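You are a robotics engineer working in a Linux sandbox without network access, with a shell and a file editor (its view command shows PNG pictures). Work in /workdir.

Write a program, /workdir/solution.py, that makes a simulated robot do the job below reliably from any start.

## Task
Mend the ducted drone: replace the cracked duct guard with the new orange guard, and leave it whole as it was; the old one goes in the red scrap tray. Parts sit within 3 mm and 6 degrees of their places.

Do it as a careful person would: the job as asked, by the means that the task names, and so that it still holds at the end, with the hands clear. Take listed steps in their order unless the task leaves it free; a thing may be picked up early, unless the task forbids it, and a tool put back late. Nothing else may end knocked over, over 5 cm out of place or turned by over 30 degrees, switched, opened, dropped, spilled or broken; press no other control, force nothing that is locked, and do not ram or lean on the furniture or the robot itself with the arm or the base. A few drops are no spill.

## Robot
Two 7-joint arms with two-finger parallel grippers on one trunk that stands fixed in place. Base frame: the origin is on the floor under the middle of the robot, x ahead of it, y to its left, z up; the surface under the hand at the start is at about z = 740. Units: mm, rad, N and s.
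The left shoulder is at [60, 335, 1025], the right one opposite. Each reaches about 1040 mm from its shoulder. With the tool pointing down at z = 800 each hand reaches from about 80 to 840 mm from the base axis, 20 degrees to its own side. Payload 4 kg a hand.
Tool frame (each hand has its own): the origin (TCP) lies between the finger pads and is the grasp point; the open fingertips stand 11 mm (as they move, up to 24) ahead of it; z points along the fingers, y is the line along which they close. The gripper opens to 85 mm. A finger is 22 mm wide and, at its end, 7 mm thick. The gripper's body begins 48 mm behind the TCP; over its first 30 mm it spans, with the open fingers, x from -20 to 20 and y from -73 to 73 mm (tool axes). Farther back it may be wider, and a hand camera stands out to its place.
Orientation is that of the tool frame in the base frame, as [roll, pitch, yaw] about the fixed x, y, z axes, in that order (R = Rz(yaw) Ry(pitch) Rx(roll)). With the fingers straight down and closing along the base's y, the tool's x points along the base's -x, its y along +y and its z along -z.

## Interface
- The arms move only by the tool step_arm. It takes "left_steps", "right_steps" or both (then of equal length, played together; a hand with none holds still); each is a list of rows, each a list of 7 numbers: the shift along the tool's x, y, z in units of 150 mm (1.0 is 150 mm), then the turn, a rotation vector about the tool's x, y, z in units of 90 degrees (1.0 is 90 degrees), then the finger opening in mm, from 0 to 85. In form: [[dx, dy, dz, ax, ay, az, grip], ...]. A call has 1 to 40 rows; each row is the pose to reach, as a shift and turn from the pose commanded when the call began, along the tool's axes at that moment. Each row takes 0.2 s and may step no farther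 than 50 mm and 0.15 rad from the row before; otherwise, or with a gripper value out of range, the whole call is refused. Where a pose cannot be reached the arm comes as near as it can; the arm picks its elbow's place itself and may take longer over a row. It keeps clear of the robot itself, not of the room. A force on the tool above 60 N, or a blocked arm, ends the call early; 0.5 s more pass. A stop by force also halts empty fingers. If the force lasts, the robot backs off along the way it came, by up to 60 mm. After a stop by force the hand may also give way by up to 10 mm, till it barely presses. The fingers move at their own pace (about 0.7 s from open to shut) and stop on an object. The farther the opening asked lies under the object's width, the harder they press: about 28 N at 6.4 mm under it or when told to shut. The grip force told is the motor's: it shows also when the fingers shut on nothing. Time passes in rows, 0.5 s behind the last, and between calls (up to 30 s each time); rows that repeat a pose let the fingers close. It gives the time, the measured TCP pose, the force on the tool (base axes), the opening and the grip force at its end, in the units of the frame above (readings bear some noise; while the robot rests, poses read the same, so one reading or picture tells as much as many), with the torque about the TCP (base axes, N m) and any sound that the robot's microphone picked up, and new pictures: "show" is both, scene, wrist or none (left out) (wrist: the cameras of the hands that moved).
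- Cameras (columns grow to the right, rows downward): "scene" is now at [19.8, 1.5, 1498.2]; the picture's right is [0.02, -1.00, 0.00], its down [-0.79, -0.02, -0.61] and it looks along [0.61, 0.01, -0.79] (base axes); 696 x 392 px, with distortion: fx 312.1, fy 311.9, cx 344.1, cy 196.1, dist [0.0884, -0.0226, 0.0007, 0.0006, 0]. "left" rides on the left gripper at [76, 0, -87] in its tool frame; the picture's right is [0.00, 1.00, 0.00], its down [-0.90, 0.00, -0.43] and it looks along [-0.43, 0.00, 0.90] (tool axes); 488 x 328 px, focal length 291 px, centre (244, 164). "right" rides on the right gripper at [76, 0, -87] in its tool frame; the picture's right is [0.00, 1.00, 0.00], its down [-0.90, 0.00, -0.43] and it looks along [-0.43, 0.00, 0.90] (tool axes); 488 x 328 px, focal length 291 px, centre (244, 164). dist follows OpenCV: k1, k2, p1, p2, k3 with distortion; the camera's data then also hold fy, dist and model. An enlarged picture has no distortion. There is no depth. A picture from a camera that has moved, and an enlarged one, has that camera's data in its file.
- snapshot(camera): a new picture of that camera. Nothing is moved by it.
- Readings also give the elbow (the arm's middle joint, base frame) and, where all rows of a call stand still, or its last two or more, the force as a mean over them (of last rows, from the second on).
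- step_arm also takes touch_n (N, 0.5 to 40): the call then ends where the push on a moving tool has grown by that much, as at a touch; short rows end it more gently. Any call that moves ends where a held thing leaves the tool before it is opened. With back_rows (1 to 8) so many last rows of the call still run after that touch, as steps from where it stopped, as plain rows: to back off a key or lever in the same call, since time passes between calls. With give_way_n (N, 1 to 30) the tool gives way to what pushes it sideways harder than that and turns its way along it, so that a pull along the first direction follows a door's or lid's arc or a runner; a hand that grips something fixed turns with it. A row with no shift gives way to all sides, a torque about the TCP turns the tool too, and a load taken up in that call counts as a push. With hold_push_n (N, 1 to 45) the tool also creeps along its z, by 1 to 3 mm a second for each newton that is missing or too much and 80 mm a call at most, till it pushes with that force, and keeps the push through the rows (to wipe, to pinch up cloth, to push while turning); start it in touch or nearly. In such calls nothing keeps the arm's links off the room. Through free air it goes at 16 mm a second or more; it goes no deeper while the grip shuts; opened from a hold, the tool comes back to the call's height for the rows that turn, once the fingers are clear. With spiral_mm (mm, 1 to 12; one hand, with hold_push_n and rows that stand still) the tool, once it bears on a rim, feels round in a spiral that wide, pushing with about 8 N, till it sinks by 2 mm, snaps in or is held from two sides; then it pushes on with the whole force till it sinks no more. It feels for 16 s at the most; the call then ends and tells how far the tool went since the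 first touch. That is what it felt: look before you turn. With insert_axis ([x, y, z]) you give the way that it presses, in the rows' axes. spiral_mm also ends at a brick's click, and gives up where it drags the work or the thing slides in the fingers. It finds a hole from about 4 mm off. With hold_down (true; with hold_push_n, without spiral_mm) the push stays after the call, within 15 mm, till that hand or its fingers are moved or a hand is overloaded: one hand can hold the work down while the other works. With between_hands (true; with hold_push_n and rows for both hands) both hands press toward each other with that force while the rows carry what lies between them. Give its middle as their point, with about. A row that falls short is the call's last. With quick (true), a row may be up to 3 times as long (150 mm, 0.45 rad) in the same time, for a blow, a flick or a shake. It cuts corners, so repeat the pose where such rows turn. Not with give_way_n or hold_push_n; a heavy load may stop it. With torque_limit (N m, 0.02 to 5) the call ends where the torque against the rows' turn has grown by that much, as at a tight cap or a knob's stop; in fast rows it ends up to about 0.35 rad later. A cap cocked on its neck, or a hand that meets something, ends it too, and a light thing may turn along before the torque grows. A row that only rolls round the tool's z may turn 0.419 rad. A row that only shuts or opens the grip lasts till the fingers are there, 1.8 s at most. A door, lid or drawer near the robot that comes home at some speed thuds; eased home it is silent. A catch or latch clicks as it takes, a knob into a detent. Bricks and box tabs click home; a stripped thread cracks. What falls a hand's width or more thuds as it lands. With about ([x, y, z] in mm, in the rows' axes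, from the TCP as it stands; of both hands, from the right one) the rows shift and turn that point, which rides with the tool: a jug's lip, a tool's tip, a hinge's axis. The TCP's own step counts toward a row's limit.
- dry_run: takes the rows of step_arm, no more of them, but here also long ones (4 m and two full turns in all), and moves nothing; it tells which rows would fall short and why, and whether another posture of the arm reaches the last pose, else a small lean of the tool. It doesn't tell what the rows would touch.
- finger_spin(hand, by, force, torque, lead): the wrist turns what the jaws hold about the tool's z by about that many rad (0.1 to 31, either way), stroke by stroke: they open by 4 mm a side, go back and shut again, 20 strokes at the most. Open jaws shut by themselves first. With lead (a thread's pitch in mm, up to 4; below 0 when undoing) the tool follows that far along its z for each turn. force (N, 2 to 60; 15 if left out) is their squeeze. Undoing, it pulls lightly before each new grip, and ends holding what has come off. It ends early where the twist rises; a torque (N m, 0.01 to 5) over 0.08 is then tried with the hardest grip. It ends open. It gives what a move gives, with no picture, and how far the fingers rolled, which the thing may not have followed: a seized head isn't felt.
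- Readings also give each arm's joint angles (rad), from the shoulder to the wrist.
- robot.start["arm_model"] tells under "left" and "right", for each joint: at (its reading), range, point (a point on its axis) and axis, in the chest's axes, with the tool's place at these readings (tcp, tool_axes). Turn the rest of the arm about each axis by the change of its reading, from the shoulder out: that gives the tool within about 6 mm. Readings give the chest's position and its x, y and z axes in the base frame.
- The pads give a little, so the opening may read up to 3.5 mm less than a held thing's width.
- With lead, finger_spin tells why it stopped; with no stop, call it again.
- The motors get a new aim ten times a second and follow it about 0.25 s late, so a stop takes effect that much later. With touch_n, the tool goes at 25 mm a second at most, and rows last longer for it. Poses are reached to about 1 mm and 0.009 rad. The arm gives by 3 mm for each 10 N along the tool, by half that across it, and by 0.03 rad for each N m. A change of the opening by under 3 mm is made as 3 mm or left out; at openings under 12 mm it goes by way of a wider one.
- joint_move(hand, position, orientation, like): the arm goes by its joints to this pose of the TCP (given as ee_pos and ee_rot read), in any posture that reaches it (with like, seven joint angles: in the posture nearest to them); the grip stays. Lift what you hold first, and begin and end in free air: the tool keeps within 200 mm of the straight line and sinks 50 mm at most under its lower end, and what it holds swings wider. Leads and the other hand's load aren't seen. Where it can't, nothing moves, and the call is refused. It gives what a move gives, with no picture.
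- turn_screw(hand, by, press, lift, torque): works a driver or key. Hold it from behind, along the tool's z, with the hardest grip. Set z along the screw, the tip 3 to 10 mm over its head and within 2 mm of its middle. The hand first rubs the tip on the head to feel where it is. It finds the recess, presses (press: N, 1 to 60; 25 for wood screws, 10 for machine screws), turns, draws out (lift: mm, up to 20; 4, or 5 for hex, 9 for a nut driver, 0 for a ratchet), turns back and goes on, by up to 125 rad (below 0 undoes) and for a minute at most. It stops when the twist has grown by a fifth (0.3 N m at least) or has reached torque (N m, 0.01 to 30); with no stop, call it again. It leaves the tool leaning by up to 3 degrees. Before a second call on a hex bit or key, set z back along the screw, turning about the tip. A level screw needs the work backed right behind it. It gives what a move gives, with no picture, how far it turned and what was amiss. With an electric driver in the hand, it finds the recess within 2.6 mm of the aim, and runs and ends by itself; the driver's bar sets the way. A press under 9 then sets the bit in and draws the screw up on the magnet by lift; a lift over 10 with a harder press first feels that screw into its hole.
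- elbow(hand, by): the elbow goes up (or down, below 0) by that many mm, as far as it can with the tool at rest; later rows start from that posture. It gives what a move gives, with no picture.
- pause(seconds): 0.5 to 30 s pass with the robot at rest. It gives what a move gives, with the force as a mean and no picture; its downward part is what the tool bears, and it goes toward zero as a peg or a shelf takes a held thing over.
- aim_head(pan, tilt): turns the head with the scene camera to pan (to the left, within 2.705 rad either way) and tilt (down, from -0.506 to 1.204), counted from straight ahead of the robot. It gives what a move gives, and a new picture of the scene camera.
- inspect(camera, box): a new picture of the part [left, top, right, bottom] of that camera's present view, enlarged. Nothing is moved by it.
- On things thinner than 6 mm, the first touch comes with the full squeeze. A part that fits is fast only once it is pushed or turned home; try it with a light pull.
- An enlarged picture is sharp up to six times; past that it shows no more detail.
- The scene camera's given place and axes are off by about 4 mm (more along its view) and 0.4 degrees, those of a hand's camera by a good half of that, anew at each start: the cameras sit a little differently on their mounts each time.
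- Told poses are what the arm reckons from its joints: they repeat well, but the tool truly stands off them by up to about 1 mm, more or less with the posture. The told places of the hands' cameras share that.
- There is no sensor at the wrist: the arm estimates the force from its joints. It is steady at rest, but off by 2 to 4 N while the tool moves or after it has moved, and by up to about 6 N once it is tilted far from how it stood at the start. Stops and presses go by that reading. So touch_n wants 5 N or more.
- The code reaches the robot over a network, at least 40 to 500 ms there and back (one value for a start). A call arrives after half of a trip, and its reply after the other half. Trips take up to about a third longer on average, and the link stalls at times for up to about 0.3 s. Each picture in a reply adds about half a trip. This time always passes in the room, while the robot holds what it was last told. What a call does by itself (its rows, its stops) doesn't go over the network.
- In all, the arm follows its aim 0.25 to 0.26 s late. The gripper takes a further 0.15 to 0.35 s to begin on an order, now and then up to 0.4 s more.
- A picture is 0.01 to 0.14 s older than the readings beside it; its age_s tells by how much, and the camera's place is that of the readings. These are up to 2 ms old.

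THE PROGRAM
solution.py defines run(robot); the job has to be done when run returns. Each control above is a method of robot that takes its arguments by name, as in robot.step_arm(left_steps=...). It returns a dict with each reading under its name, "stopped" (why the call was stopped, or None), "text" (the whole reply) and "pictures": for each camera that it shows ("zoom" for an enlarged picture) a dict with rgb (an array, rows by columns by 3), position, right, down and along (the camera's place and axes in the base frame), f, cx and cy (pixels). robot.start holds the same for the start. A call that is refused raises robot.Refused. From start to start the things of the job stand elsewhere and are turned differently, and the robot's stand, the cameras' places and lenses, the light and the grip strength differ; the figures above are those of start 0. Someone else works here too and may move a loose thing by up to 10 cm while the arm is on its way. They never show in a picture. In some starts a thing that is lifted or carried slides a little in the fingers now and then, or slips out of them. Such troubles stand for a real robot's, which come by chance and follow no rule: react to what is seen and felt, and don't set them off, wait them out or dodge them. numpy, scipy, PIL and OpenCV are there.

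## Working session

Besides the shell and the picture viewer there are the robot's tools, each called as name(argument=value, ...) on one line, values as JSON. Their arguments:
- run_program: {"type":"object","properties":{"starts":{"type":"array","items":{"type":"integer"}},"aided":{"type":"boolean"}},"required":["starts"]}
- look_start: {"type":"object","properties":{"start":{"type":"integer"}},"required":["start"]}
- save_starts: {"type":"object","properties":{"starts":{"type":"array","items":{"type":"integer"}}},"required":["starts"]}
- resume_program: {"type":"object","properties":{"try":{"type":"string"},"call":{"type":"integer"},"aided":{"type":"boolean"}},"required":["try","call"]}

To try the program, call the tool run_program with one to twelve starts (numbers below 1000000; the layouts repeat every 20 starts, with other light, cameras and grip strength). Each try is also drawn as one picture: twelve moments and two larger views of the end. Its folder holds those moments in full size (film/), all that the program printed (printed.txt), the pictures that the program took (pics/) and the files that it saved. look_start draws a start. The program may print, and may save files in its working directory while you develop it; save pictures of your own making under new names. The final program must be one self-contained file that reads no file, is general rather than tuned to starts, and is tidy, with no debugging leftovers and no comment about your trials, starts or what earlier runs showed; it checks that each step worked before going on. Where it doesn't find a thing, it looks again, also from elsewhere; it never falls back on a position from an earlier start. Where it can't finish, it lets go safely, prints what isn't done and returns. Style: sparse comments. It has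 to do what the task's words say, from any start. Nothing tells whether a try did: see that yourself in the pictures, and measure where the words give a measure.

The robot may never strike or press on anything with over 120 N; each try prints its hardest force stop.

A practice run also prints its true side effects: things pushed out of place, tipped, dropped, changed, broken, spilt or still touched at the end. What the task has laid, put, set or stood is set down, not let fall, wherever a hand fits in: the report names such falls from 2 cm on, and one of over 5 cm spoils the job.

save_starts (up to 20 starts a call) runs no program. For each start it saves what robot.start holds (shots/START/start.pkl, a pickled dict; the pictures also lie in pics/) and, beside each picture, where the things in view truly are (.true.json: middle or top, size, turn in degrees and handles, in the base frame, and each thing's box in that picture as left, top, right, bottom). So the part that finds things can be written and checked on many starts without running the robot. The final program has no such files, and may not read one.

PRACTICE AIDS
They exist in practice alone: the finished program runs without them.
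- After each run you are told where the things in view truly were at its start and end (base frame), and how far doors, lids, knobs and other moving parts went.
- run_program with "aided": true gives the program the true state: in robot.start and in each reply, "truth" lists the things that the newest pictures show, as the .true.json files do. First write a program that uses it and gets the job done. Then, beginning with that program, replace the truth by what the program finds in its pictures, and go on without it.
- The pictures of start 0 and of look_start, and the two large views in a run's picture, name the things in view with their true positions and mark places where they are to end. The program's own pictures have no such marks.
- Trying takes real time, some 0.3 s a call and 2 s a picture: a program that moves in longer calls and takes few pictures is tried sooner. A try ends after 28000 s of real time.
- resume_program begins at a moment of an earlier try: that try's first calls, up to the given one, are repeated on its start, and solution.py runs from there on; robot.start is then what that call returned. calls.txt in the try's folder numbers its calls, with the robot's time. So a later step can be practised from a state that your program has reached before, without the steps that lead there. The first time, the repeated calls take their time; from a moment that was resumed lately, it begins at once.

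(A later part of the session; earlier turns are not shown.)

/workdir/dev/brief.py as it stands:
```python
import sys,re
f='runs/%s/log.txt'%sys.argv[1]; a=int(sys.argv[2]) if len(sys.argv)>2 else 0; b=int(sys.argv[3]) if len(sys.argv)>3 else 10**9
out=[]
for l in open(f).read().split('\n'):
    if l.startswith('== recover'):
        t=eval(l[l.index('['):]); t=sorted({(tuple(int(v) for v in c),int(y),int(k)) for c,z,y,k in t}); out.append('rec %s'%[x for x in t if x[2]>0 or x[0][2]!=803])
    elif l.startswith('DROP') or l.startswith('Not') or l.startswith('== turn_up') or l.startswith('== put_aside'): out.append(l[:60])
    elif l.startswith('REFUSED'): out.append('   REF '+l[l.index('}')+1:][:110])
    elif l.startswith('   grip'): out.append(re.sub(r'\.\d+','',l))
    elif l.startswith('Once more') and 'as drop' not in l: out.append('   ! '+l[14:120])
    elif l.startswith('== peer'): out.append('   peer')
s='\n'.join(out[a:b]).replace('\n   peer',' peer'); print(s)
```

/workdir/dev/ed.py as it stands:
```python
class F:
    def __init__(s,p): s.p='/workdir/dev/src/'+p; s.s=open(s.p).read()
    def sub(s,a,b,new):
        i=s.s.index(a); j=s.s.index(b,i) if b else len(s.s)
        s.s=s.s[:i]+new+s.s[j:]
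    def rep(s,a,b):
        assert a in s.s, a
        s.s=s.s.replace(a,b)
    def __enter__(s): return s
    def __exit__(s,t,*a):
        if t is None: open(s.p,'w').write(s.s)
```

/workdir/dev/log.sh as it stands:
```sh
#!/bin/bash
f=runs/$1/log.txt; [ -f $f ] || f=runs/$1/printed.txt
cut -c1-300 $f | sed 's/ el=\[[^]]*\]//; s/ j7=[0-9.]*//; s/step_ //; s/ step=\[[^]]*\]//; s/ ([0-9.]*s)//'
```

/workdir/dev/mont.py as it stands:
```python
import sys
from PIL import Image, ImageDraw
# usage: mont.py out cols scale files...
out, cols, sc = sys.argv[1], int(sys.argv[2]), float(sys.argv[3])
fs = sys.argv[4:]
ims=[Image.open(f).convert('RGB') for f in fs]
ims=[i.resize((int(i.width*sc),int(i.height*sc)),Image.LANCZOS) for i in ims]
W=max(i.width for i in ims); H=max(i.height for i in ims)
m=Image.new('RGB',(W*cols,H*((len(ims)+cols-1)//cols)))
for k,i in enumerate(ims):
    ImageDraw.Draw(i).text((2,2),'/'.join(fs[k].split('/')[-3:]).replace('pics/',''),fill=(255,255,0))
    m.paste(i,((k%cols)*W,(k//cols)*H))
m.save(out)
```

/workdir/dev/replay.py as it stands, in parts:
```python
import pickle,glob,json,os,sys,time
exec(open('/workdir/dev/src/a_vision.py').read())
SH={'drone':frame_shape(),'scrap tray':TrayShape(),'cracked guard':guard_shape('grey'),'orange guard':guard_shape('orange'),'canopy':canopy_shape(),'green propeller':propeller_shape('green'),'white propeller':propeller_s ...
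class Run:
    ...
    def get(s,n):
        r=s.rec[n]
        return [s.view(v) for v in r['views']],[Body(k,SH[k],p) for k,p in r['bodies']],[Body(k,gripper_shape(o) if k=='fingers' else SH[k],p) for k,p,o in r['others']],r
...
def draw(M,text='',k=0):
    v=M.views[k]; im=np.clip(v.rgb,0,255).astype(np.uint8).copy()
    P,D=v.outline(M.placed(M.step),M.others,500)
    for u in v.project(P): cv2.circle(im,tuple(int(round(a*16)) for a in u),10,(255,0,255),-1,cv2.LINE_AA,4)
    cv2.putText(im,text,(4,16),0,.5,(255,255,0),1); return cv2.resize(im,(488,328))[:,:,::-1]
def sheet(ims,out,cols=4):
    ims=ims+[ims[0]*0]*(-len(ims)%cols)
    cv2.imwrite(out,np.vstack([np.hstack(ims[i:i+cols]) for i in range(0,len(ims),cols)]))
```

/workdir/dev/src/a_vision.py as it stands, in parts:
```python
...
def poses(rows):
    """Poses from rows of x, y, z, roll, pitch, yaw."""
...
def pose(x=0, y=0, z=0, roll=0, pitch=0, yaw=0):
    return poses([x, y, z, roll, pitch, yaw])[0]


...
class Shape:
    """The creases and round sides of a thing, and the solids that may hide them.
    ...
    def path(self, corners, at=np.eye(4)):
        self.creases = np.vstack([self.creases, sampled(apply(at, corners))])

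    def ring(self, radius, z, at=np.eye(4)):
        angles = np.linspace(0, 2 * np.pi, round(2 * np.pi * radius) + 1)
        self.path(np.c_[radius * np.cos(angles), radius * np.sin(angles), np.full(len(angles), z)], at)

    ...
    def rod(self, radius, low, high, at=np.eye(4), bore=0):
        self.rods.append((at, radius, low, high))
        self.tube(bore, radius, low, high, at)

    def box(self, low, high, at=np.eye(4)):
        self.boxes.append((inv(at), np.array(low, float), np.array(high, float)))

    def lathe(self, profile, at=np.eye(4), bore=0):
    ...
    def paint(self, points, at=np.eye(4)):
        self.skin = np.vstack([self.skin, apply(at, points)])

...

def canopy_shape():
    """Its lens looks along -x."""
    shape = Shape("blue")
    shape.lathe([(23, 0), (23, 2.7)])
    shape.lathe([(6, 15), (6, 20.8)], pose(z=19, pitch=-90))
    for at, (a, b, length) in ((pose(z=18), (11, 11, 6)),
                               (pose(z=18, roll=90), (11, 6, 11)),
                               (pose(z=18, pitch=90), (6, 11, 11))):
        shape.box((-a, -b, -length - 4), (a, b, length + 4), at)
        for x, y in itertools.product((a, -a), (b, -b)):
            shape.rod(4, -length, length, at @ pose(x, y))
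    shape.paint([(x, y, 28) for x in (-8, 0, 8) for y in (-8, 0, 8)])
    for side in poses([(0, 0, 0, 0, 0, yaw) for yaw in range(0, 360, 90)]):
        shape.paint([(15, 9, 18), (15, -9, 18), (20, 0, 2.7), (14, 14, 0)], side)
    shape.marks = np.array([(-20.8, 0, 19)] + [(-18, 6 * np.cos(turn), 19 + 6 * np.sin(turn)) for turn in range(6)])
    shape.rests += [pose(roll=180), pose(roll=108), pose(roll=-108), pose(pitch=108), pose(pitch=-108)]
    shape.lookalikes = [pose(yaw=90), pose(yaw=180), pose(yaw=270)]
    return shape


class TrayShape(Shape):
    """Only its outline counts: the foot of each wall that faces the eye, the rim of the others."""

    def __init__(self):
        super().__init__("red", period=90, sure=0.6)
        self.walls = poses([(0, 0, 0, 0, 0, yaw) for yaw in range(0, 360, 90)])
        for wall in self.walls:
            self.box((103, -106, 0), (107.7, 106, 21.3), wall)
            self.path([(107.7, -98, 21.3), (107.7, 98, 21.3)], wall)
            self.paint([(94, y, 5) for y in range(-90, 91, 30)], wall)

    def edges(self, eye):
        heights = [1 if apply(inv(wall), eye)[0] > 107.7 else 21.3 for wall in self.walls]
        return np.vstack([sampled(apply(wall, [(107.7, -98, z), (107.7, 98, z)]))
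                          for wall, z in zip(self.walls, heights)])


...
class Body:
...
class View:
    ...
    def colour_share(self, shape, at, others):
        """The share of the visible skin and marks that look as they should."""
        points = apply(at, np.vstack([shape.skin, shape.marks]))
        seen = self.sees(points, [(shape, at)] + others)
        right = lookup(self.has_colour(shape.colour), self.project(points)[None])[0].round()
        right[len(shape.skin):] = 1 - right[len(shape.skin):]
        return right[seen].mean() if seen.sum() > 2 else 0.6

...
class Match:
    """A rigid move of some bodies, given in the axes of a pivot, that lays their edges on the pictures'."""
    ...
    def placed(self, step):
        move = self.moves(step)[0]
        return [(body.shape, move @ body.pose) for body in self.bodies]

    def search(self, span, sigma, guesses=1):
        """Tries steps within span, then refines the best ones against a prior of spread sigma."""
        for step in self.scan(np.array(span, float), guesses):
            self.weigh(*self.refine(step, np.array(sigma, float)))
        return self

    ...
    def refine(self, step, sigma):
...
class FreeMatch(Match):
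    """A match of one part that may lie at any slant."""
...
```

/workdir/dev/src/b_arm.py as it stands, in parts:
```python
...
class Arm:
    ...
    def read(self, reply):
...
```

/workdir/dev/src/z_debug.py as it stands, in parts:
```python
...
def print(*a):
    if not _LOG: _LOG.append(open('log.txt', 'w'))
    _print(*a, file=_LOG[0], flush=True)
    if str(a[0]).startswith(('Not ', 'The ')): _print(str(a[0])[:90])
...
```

```bash
cd /workdir && python dev/brief.py 025_start43 45 140 | cut -c1-120 | grep -v put_aside | head -60; echo ---42;  python dev/brief.py 025_start42 0 50 | cut -c1-120| grep -v put_aside | head -36; echo ---45;  python dev/brief.py 025_start45 0 80 | cut -c1-120| grep -v put_aside | head -40
```

```text
Not done the green propeller could not be brought to its pla
rec [((397, 95, 769), 70, 138)]
   grip edge [378, 119, 768, -1, 4] part [360, 119, 753, 111, 136] blocked 0 0s
   ! the green propeller is no longer well held
rec [((364, 113, 769), -114, 137)]
   grip edge [376, 119, 768, 0, 19] part [359, 119, 753, 112, 136] blocked 0 0s
   ! the green propeller is no longer well held
rec [((345, 122, 787), -152, 113)]
   grip edge [352, 127, 767, -31, 6] part [336, 136, 752, -28, 137] blocked 0 0s
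   ! the green propeller is no longer well held
rec [((335, 130, 769), -142, 137)]
   grip edge [379, 119, 770, -0, 28] part [360, 119, 753, 1, 136] blocked 0 0s
   ! the green propeller is no longer well held
rec [((362, 114, 768), -113, 138)]
   grip edge [374, 138, 765, 120, 0] part [385, 119, 755, 0, 179] blocked 0 0s
== turn_up left green propeller
rec [((402, 68, 753), -24, 137)] peer
   grip edge [408, 65, 769, -26, 5] part [392, 72, 754, -23, 136] blocked 0 0s
   ! the green propeller is no longer well held
rec [((402, 69, 774), -25, 138)]
   grip edge [378, 119, 768, -1, 4] part [360, 119, 753, 111, 136] blocked 0 0s
   ! the green propeller is no longer well held
rec [((371, 119, 776), 1, 137)]
   grip edge [377, 119, 768, 0, 19] part [360, 119, 753, 112, 136] blocked 0 0s
   ! the green propeller is no longer well held
rec [((365, 124, 787), 0, 115)]
   grip edge [350, 150, 765, 103, 1] part [355, 129, 755, -16, 178] blocked 0 0s
== turn_up left green propeller
Not done the green propeller could not be brought to its pla
rec [((400, 106, 746), 83, 137)] peer
   grip edge [411, 94, 767, -31, 6] part [395, 103, 752, 82, 137] blocked 0 0s
   ! the green propeller is no longer well held
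rec [((401, 107, 769), 83, 137)]
   grip edge [380, 119, 769, -2, 28] part [360, 119, 753, 111, 136] blocked 0 0s
   ! the green propeller is no longer well held
rec [((363, 125, 768), 112, 138)]
   grip edge [390, 121, 767, -0, 19] part [373, 121, 752, 0, 136] blocked 0 0s
   ! the green propeller is no longer well held
rec [((364, 129, 793), 144, 115)]
   grip edge [339, 111, 765, -131, 1] part [354, 128, 755, -11, 178] blocked 0 0s
   ! the green propeller is no longer well held
rec [((361, 131, 783), 69, 110)]
   grip edge [374, 122, 764, -26, 0] part [354, 132, 754, -26, 179] blocked 0 0s
   ! the green propeller is no longer well held
rec [((352, 137, 776), 178, 112)]
   grip edge [353, 137, 768, 101, 19] part [357, 120, 752, -145, 136] blocked 0 0s
== turn_up left green propeller
rec [((390, 99, 748), 10, 180)] peer
   grip edge [405, 101, 763, 9, 0] part [383, 98, 753, 9, 179] blocked 0 0s
   ! the green propeller is no longer well held
rec [((388, 104, 777), 10, 111)]
   grip edge [351, 136, 768, 103, 4] part [356, 118, 753, -143, 136] blocked 0 0s
   ! the green propeller is no longer well held
rec [((363, 123, 769), -7, 138)]
   grip edge [378, 119, 767, 0, 4] part [360, 118, 752, 113, 136] blocked 0 0s
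   ! the green propeller is no longer well held
Not done the green propeller could not be brought to its pla
rec [((363, 113, 768), -113, 137)]
   grip edge [379, 119, 770, -2, 28] part [360, 119, 753, 0, 136] blocked 0 0s
   ! the green propeller is no longer well held
---42
DROP white propeller 85.47489883455324
rec [((447, -22, 748), 178, 0)] peer
   grip main [453, -22, 771, -22, 0] part [453, -21, 739, 57, 0] blocked 0 0s
   REF  it found no way there; nothing moved
DROP white propeller 107.38378356107754
rec [((183, 68, 54), 32, 0)] peer peer peer peer peer peer peer peer
   grip edge [539, -211, 785, -4, 40] part [543, -226, 766, 115, 67] blocked 0 1s
   ! the white propeller does not lie as it seemed to
rec [] peer peer peer
   grip edge [540, -233, 781, 3, 29] part [545, -223, 759, -60, 67] blocked 0 1s
   ! the fingers met something on their way to the white propeller
rec [] peer
   ! the right arm was stopped: stopped in row 2 (right hand): the arm was blocked (upper arm on something outs
rec []
   ! the right arm was stopped: stopped in row 4 (right hand): the arm was blocked (upper arm on something outs
rec [] peer
   grip edge [540, -217, 779, -5, 40] part [545, -232, 760, 115, 66] blocked 0 0s
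   ! the white propeller does not lie as it seemed to
rec [] peer
   grip edge [538, -241, 789, -3, 25] part [543, -250, 767, 130, 69] blocked 0 0s
   ! the white propeller does not lie as it seemed to
rec [] peer
   grip edge [542, -226, 780, -6, 39] part [545, -242, 761, 111, 69] blocked 0 0s
   ! the white propeller does not lie as it seemed to
Not done the white propeller could not be brought to its pla
rec [] peer
   grip edge [549, -251, 767, -178, 23] part [543, -251, 766, 111, 69] blocked 6 0s
   ! the white propeller does not lie as it seemed to
rec [] peer
   grip edge [535, -310, 798, -2, 18] part [540, -315, 775, 147, 69] blocked 0 0s
   ! the white propeller does not lie as it seemed to
rec []
---45
DROP canopy 81.70247169346729
rec [((512, -35, 759), -172, 108)] peer
   grip edge [523, -34, 764, 10, 6] part [524, -34, 765, 164, 111] blocked 0 0s
   ! the fingers met something on their way to the canopy
rec [((512, -35, 759), -172, 108)] peer
   grip edge [521, -29, 776, 2, 18] part [523, -32, 766, -77, 111] blocked 0 0s
   ! the canopy does not lie as it seemed to
rec [((512, -35, 759), -172, 108)] peer
   grip edge [524, -31, 767, 0, 23] part [524, -32, 764, -159, 109] blocked 0 0s
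== turn_up right canopy
rec [((482, -26, 759), 99, 108)] peer
   grip edge [483, -37, 759, -81, 0] part [484, -38, 760, 8, 107] blocked 0 0s
== turn_up right canopy
rec [((470, -27, 759), 105, 108)] peer
   grip edge [470, -38, 768, -70, 14] part [472, -39, 761, 14, 107] blocked 0 0s
   ! the canopy does not lie as it seemed to
rec [((470, -27, 759), 105, 108)] peer
   grip edge [472, -36, 764, -75, 23] part [472, -39, 762, 14, 107] blocked 0 0s
== turn_up right canopy
rec [((464, -19, 760), -173, 94)] peer peer
   grip edge [467, -30, 762, -74, 6] part [467, -31, 760, 17, 93] blocked 0 0s
   ! the right hand has met something
rec [((464, -19, 760), -173, 94)] peer
   grip edge [468, -31, 764, 103, 15] part [467, -31, 759, 17, 93] blocked 0 0s
== turn_up right canopy
Not done the canopy could not be brought to its place
rec [((483, -18, 759), 106, 108)] peer
   grip edge [487, -27, 770, -75, 18] part [486, -30, 761, 16, 107] blocked 0 0s
== turn_up right canopy
rec [((474, -11, 759), 112, 108)] peer
   grip edge [477, -22, 761, -68, 23] part [478, -23, 762, 115, 107] blocked 0 0s
   ! the right hand has met something
rec [((474, -11, 759), 112, 108)] peer
   grip edge [476, -22, 768, -63, 14] part [478, -23, 761, 21, 107] blocked 0 0s
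== turn_up right canopy
   ! the canopy slipped out of the fingers
rec [((427, 43, 761), 27, 91), ((427, 43, 761), 28, 90)] peer
   grip edge [419, 58, 765, -58, 30] part [420, 56, 758, -151, 90] blocked 0 0s
== turn_up right canopy
   REF  it found no way there; nothing moved
```

```bash
cd /workdir && for s in 43 42 45; do grep -B1 -A0 "^REFUSED" runs/025_start$s/log.txt | grep -v "^--" | sed 's/F=.*el=/el=/' | cut -c1-230 | head -8; done; grep -c "joint" runs/025_start4*/log.txt; grep -A7 "^== turn_up" runs/025_start43/log.txt | sed 's/F=.*op=/op=/' | cut -c1-170 | sed -n 10,36p
```

```text
#30 t=61.7 joint l rows=0 p=[369.9, 90.3, 960.8] el=[158.0, 259.0, 1428.0] j7=1.185 
REFUSED joint_move {'hand': 'left', 'position': [369.9, 80.82, 960.0], 'orientation': [-0.0, -1.42, 1.31], 'like': [-0.11, 1.07, 0.0, 2.0, -1.21, 1.75, 3.0]} it found no way there; nothing moved
#111 t=295.1 step_ l rows=4 p=[379.3, 119.2, 939.5] el=[218.0, 378.0, 1412.0] j7=1.613 
REFUSED joint_move {'hand': 'left', 'position': [364.01, 104.13, 940.0], 'orientation': [2.63, 0.7, 0.6], 'like': [0.02, 0.45, 0.0, 2.08, -0.94, 1.11, -0.15]} it found no way there; nothing moved
== put_aside left green propeller
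REFUSED joint_move {'hand': 'left', 'position': [376.76, 118.67, 955.76], 'orientation': [3.14, 0.0, 3.14], 'like': [0.6, 0.28, 0.0, 1.84, 0.0, 1.02, 2.54]} it found no way there; nothing moved
#60 t=147.5 joint r rows=0 p=[469.6, -59.7, 960.7] el=[230.0, -221.0, 1394.0] j7=1.265 
REFUSED joint_move {'hand': 'right', 'position': [469.42, -49.87, 960.0], 'orientation': [-0.0, -1.27, -1.31], 'like': [-0.0, 1.22, 0.0, 1.63, -1.41, 1.94, 2.84]} it found no way there; nothing moved
#298 t=1093.9 step_ r rows=4 p=[420.9, 57.2, 940.2] el=[184.0, -25.0, 1286.0] j7=1.197 
REFUSED joint_move {'hand': 'right', 'position': [477.68, -44.85, 940.0], 'orientation': [3.14, 0.47, -1.31], 'like': [0.33, 0.54, 0.0, 1.61, -0.55, 1.04, -1.34]} it found no way there; nothing moved
runs/025_start40/log.txt:22
runs/025_start42/log.txt:34
runs/025_start43/log.txt:41
runs/025_start45/log.txt:20
== turn_up left green propeller
#231 t=615.7 step_ l rows=4 p=[361.7, 162.0, 939.7] op=0.7 gf=29.1 el=[149.0, 293.0, 1434.0] j7=2.524 
#232 t=624.4 joint l rows=0 p=[362.4, 114.7, 939.7] op=0.7 gf=28.9 el=[230.0, 334.0, 1410.0] j7=0.073 
#233 t=627.0 step_ l rows=10 p=[362.3, 114.4, 800.7] op=0.7 gf=28.9 el=[353.0, 348.0, 1326.0] j7=0.489 
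#234 t=629.9 step_ l rows=10 p=[362.4, 115.1, 784.1] op=0.7 gf=28.9 el=[367.0, 351.0, 1312.0] j7=0.538 stopped in row 10 (left hand): the force on the tool changed by as 
#235 t=631.9 step_ l rows=5 p=[362.4, 115.0, 784.1] op=33.8 gf=0.0 el=[367.0, 351.0, 1312.0] j7=0.538 
#236 t=633.9 step_ l rows=6 p=[373.9, 156.0, 826.6] op=33.8 gf=0.0 el=[332.0, 364.0, 1344.0] j7=0.415 
#237 t=635.3 step_ l rows=3 p=[373.6, 155.2, 930.1] op=33.8 gf=0.1 el=[244.0, 350.0, 1403.0] j7=0.14 
--
== turn_up left green propeller
#406 t=1210.3 step_ l rows=4 p=[375.7, 137.7, 939.8] op=0.7 gf=29.0 el=[159.0, 280.0, 1431.0] j7=0.473 
#407 t=1213.9 joint l rows=0 p=[364.4, 114.5, 939.7] op=0.7 gf=28.7 el=[231.0, 331.0, 1409.0] j7=0.073 
#408 t=1216.5 step_ l rows=10 p=[364.3, 113.3, 800.0] op=0.7 gf=28.8 el=[354.0, 343.0, 1325.0] j7=0.487 
#409 t=1219.1 step_ l rows=10 p=[365.0, 114.0, 782.8] op=0.7 gf=29.0 el=[368.0, 346.0, 1311.0] j7=0.539 
#410 t=1221.3 step_ l rows=5 p=[365.1, 114.4, 781.9] op=33.8 gf=0.1 el=[369.0, 346.0, 1310.0] j7=0.543 
#411 t=1223.5 step_ l rows=7 p=[375.7, 155.5, 824.0] op=33.8 gf=0.0 el=[335.0, 361.0, 1342.0] j7=0.426 
#412 t=1224.8 step_ l rows=3 p=[375.1, 155.6, 929.8] op=33.8 gf=0.1 el=[246.0, 347.0, 1402.0] j7=0.145 
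--
== turn_up left green propeller
#512 t=1526.7 step_ l rows=4 p=[352.6, 149.5, 940.7] op=0.7 gf=28.3 el=[142.0, 287.0, 1435.0] j7=0.782 
#513 t=1530.9 joint l rows=0 p=[365.9, 117.5, 940.5] op=0.7 gf=28.7 el=[232.0, 335.0, 1409.0] j7=0.068 
#514 t=1533.5 step_ l rows=10 p=[365.8, 117.1, 799.8] op=0.7 gf=28.9 el=[354.0, 350.0, 1325.0] j7=0.489 
#515 t=1535.9 step_ l rows=9 p=[366.7, 117.0, 782.9] op=0.7 gf=28.7 el=[368.0, 353.0, 1311.0] j7=0.536 
#516 t=1538.1 step_ l rows=5 p=[366.7, 117.0, 783.0] op=33.8 gf=0.0 el=[368.0, 352.0, 1311.0] j7=0.529 
#517 t=1539.9 step_ l rows=6 p=[376.8, 158.1, 825.4] op=33.8 gf=0.1 el=[333.0, 366.0, 1343.0] j7=0.415 
#518 t=1541.3 step_ l rows=3 p=[377.0, 157.3, 930.6] op=33.8 gf=0.0 el=[246.0, 351.0, 1402.0] j7=0.14 
--
```

```bash
cd /workdir && dev/log.sh 025_start45 | grep -E "^   m|^== pick_f|Once" | awk '/Once more, as drop/{n++} n>0' | head -44 | cut -c1-125 | awk '{printf "%s %s %s %s %s %s %s %s | ", $1,$2,$4,$5,$6,$7,$8,$9; if (NR%2==0) print ""}'
```

```text
Once more, drop      | m21 @37 q=0.39 [517.23, -36.31, 736.23, 6.49, 9.58] | 
m22 @37 q=0.14 [504.14, -43.01, 754.82, -38.11, 109.44] | m23 @37 q=0.45 [527.36, -34.05, 755.7, -83.86, 107.03] | 
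m24 @37 q=0.36 [527.31, -33.91, 761.47, 95.87, 115.29] | m25 @37 q=0.24 [506.06, -35.08, 756.77, -89.39, 140.82] | 
m26 @37 q=0.00 [482.33, -9.49, 785.33, 180.0, 108.0] | m27 @37 q=0.41 [527.19, -33.91, 756.02, 173.36, 107.06] | 
m28 @37 q=0.44 [527.8, -33.93, 754.6, 96.34, 106.95] | m29 @37 q=0.34 [526.79, -33.84, 756.8, -6.76, 107.23] | 
m30 @41 q=0.27 [516.69, -35.59, 746.53, -82.51, 22.87] | m31 @41 q=0.19 [509.65, -36.41, 747.74, -140.71, 133.05] | 
m32 @41 q=0.44 [524.2, -34.85, 765.71, -85.15, 111.82] | m33 @41 q=0.42 [524.55, -32.8, 763.11, 98.92, 110.72] | 
m34 @41 q=0.29 [524.81, -33.26, 762.71, -52.43, 110.64] | m35 @41 q=0.21 [523.42, -32.51, 769.19, -169.65, 114.51] | 
m36 @41 q=0.45 [524.16, -34.85, 765.81, 164.42, 111.8] | m37 @41 q=0.44 [524.01, -32.69, 765.53, 98.28, 112.0] | 
m38 @41 q=0.29 [524.76, -34.65, 764.27, -21.28, 111.88] | == pick_fallen canopy      | 
m39 @44 q=0.56 [525.92, -32.65, 761.58, -175.01, 111.44] | Once more, the fingers met something on their | 
m40 @52 q=0.38 [512.26, -35.64, 733.7, -82.37, 1.73] | m41 @52 q=0.23 [508.26, -34.94, 745.39, -160.98, 141.42] | 
m42 @52 q=0.28 [512.57, -36.75, 752.86, 85.14, 110.57] | m43 @52 q=0.21 [511.59, -37.13, 749.49, 173.51, 139.56] | 
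m44 @52 q=0.28 [537.54, -34.38, 782.0, -5.9, 116.77] | m45 @52 q=0.19 [507.86, -34.69, 763.37, -92.82, 142.62] | 
m46 @52 q=0.00 [512.26, -35.64, 733.7, 7.66, 1.73] | m47 @52 q=0.34 [511.77, -36.12, 734.87, 94.11, 1.36] | 
m48 @52 q=0.00 [512.26, -35.64, 733.7, -172.34, 1.73] | m49 @56 q=0.28 [513.82, -38.14, 751.22, 7.8, 19.64] | 
m50 @56 q=0.15 [509.5, -36.34, 746.52, -135.38, 134.17] | m51 @56 q=0.47 [523.78, -32.05, 766.34, -77.53, 111.66] | 
m52 @56 q=0.45 [524.19, -34.94, 765.24, 92.92, 109.91] | m53 @56 q=0.16 [509.44, -36.19, 746.89, -157.56, 148.48] | 
m54 @56 q=0.40 [523.57, -30.39, 764.96, -120.96, 109.83] | m55 @56 q=0.44 [523.6, -32.42, 767.1, -146.69, 111.72] | 
m56 @56 q=0.43 [523.64, -32.33, 766.92, 102.01, 111.73] | m57 @56 q=0.32 [523.95, -31.84, 765.83, 36.68, 111.68] | 
== pick_fallen canopy      | m58 @59 q=0.44 [525.8, -33.19, 760.56, -81.17, 109.62] | 
Once more, the canopy does not lie as | m59 @65 q=0.35 [517.16, -35.24, 733.17, 7.39, 11.09] | 
```

```bash
cd /workdir/runs/025_start45 && python ../../dev/mont.py /tmp/t.png 2 0.8 m032.jpg m051.jpg m023.jpg m039.jpg m058.jpg m001.jpg; grep -n "canopy+0" ../021_start5/log.txt | head -3 | cut -c1-120
```

```text
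19:   m10 @16 canopy+0 q=0.61 [671.1, -10.5, 801.36, -0.21, 0.53] step=[0.15, -0.07, 0.67, 0.19, -0.15, -0.09] TRUE [670
31:   m20 @18 canopy+0 q=0.71 [670.53, -10.37, 802.35, -0.29, 0.39] step=[-0.3, 0.03, 0.9, 0.09, 0.02, -0.08] TRUE [670.
40:   m21 @26 canopy+0 q=0.77 [483.7, -47.41, 762.43, -0.04, 0.11] step=[-0.98, -0.7, 2.06, -0.14, 0.16, 0.09] TRUE [482
```

View /tmp/t.png

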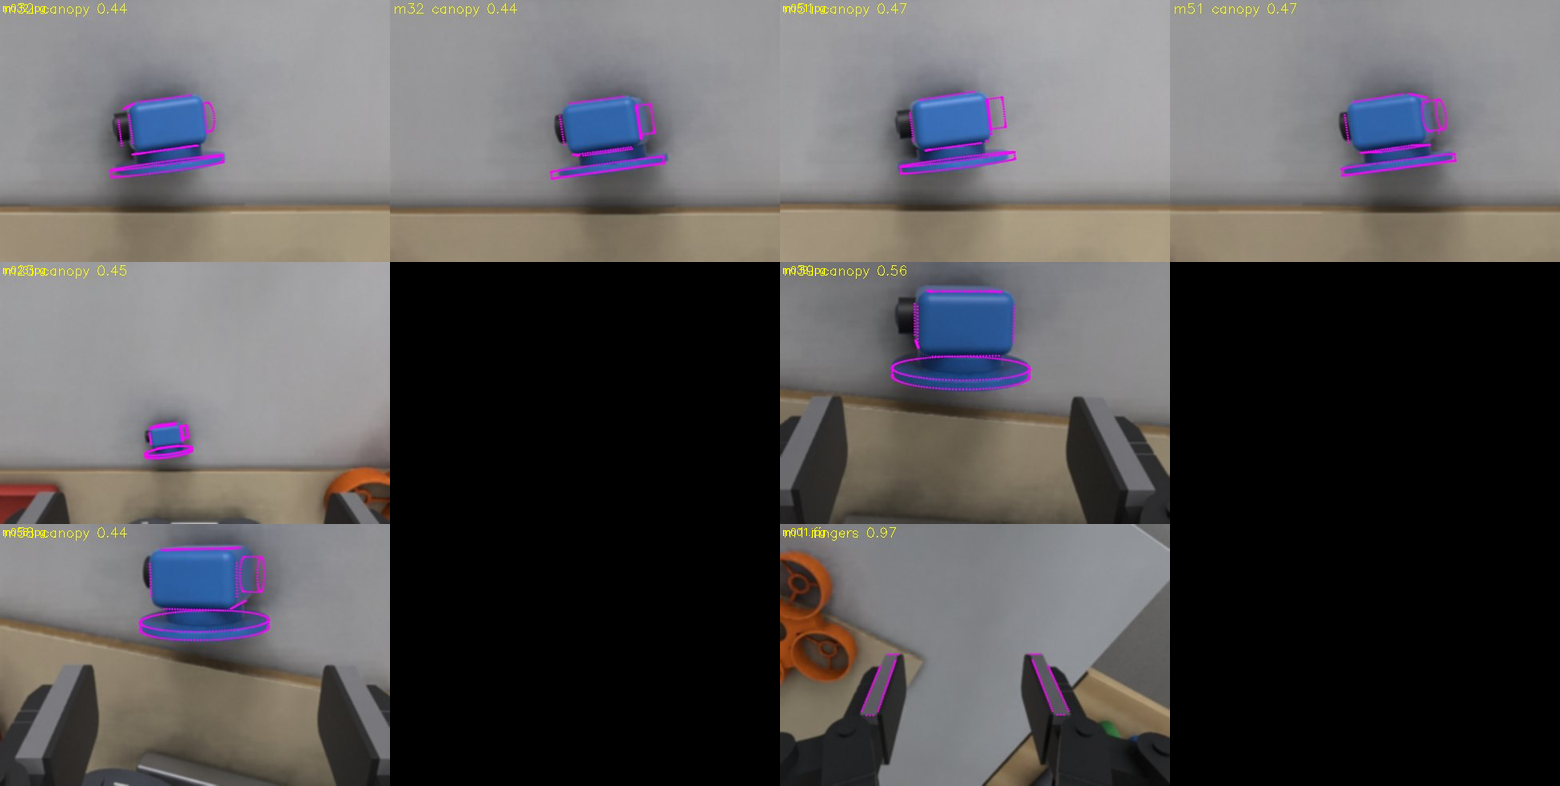

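```bash
cd /workdir && nproc && cat > /tmp/fitcan.py <<'E'
import os; os.environ['OMP_NUM_THREADS']='1'; os.environ['OPENBLAS_NUM_THREADS']='1'
exec(open('/workdir/dev/replay.py').read())
cv2.setNumThreads(1)
def can(p):
    x0,x1,w,z0,z1,r,neck,lz,lr,lx,R,th=p
    shape = Shape()
    shape.lathe([(R, 0), (R, th)])
    shape.lathe([(neck, th), (neck, z0)])
    shape.lathe([(lr, -x0), (lr, lx)], pose(z=lz, pitch=-90))
    a,b,c=(x1-x0)/2-r,w-r,(z1-z0)/2-r; m=pose((x0+x1)/2,0,(z0+z1)/2)
    for at, (u, v, length) in ((m, (a,b,c)),(m@pose(roll=90), (a,c,b)),(m@pose(pitch=90), (c,b,a))):
        shape.box((-u, -v, -length - r), (u, v, length + r), at)
        for x, y in itertools.product((u, -u), (v, -v)):
            shape.rod(r, -length, length, at @ pose(x, y))
    return shape
P=np.array([-12.5,15,15,8,28,4,13,19,6,20.8,23,2.7])
cases=[]
R=Run('025_start45'); ns=[n for n,r in R.rec.items() if r['bodies'][0][0]=='canopy' and r['q']>.42 and r['free']]
seen=set()
for n in sorted(ns,key=lambda n:-R.rec[n]['q']):
    r=R.rec[n]; key=tuple(np.round(r['views'][0][0]['position']))
    if key in seen or r['views'][0][0]['position'][2]>1000: continue
    seen.add(key); v,b,o,r=R.get(n); at=Match(v,b,o,r['pivot']).placed(r['step'])[0][1]; cases.append([v,o,at])
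cases=cases[:12]
for s in (4,5,15,17,18,19):
    R=Run('021_start%d'%s); ns=[n for n,r in R.rec.items() if r['bodies'][0][0]=='canopy' and r['q']>.5]
    for n in (ns[1],ns[3]):
        v,b,o,r=R.get(n); cases.append([v,o,Match(v,b,o,r['pivot']).placed(r['step'])[0][1]])
def fit(shape,c,at=None):
    at=c[2] if at is None else at
    M=Match(c[0],[Body('c',shape,at)],c[1],at); st,q=M.refine(np.zeros(6),np.array([5,5,5,8,8,8.])); return q,M.placed(st)[0][1]
sh=can(P)
for c in cases[:12]:
    res=[fit(sh,c,fit(sh,c,c[2]@pose(yaw=y))[1]) for y in (0,90,180,270,20,110,200,290,-20,70,160,250)]; c[2]=max(res,key=lambda x:x[0])[1]
def score(p):
    sh=can(p); return np.array([fit(sh,c)[0] for c in cases])
from multiprocessing import Pool
best=score(P); print(best.round(2))
with Pool(8) as pool:
  for d in (1,.5,.5,.3):
    c=[P+s*d*np.eye(12)[k] for k in range(12) for s in (1,-1)]; S=np.array([x.mean() for x in pool.map(score,c)]).reshape(12,2)
    b=best.mean(); step=np.array([d*np.clip((u-v)/(2*max(2*b-u-v,1e-3)),-1,1) if max(u,v)>b-0.004 else 0 for u,v in S]); P=P+step; best=score(P); print(P.round(1),best.mean().round(3))
print(best.round(2))
sh=can(P); ims=[]
for c in cases[:16:2]:
    at=fit(sh,c)[1]; ims.append(draw(Match(c[0],[Body('c',sh,at)],c[1],at),''))
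sheet(ims,'/tmp/t.png')
E
time python /tmp/fitcan.py
```

```text
2
[0.94 0.71 0.83 0.89 0.88 0.65 0.71 0.76 0.7  0.75 0.76 0.88 0.59 0.72
 0.6  0.67 0.57 0.71 0.57 0.73 0.58 0.7  0.57 0.71]
[-13.5  15.   15.    7.8  28.    4.   12.3  19.4   6.   20.8  23.    2.7] 0.729
[-14.   15.   15.    7.3  28.3   3.5  11.8  18.9   5.6  20.6  23.    2.5] 0.738
[-14.5  14.6  15.    7.8  27.8   4.   12.3  19.    5.6  20.1  23.    2.5] 0.754
[-14.6  14.7  15.    7.5  27.8   3.7  12.3  18.9   5.9  20.2  22.8   2.3] 0.782
[0.91 0.76 0.8  0.88 0.86 0.83 0.72 0.75 0.77 0.66 0.76 0.73 0.78 0.79
 0.76 0.81 0.75 0.79 0.76 0.78 0.74 0.8  0.8  0.78]
real	2m24.765s
user	4m3.284s
sys	0m0.375s
```

View /tmp/t.png

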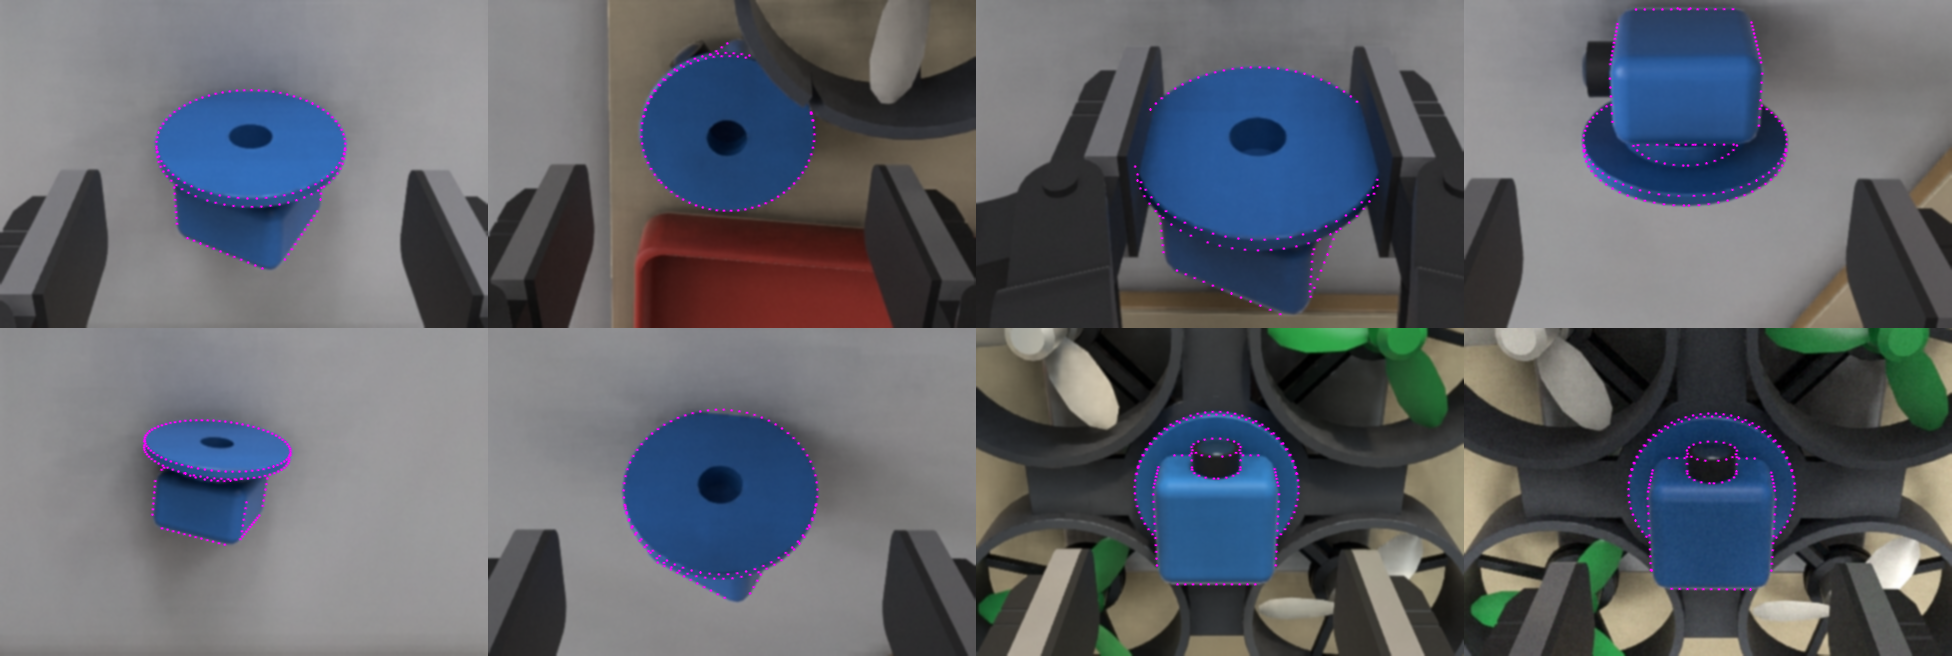

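```bash
cd /workdir && python - <<'E'
import sys; sys.path.insert(0,'dev')
from ed import F
with F('a_vision.py') as f:
    f.sub("def canopy_shape():","class TrayShape",'''def canopy_shape():
    """Its lens looks along -x."""
    shape = Shape("blue")
    shape.lathe([(22.9, 0), (22.9, 2.5)])
    shape.ring(5.2, 0)
    shape.rod(12.5, 2.5, 8)
    shape.lathe([(6, 14.9), (6, 20.3)], pose(z=19, pitch=-90))
    for at, (a, b, length) in ((pose(z=17.8), (11, 11, 6.2)),
                               (pose(z=17.8, roll=90), (11, 6.2, 11)),
                               (pose(z=17.8, pitch=90), (6.2, 11, 11))):
        shape.box((-a, -b, -length - 3.9), (a, b, length + 3.9), at)
        for x, y in itertools.product((a, -a), (b, -b)):
            shape.rod(3.9, -length, length, at @ pose(x, y))
    shape.paint([(x, y, 28) for x in (-8, 0, 8) for y in (-8, 0, 8)])
    for side in poses([(0, 0, 0, 0, 0, yaw) for yaw in range(0, 360, 90)]):
        shape.paint([(15, 9, 18), (15, -9, 18), (19, 0, 2.5), (12, 12, 0)], side)
    shape.marks = np.array([(-20.3, 0, 19)] + [(-18, 6 * np.cos(turn), 19 + 6 * np.sin(turn)) for turn in range(6)])
    shape.rests += [pose(roll=180), pose(roll=108), pose(roll=-108), pose(pitch=108), pose(pitch=-90)]
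    shape.lookalikes = [pose(yaw=90), pose(yaw=180), pose(yaw=270)]
    return shape


''')
E
cat > /tmp/c2.py <<'E'
exec(open('/workdir/dev/replay.py').read())
R=Run('025_start45'); ims=[]
for n in (32,39,58):
    v,b,o,r=R.get(n); at=Match(v,b,o,r['pivot']).placed(r['step'])[0][1]
    for y in (0,90,180,270):
        a=at@pose(yaw=y); M=FreeMatch(v,[Body('c',SH['canopy'],a)],o,a).search((4,4,4,6,6,25),[99]*6,2)
        sh,p=M.placed(M.step)[0]; raw=M.refine(M.step,np.array([99.]*6))[1]
        ims.append(draw(M,'%.2f raw %.2f share %.2f'%(M.quality,raw,v[0].colour_share(sh,p,M.others))))
sheet(ims,'/tmp/t.png')
E
python /tmp/c2.py
```

```text
(no output)
```

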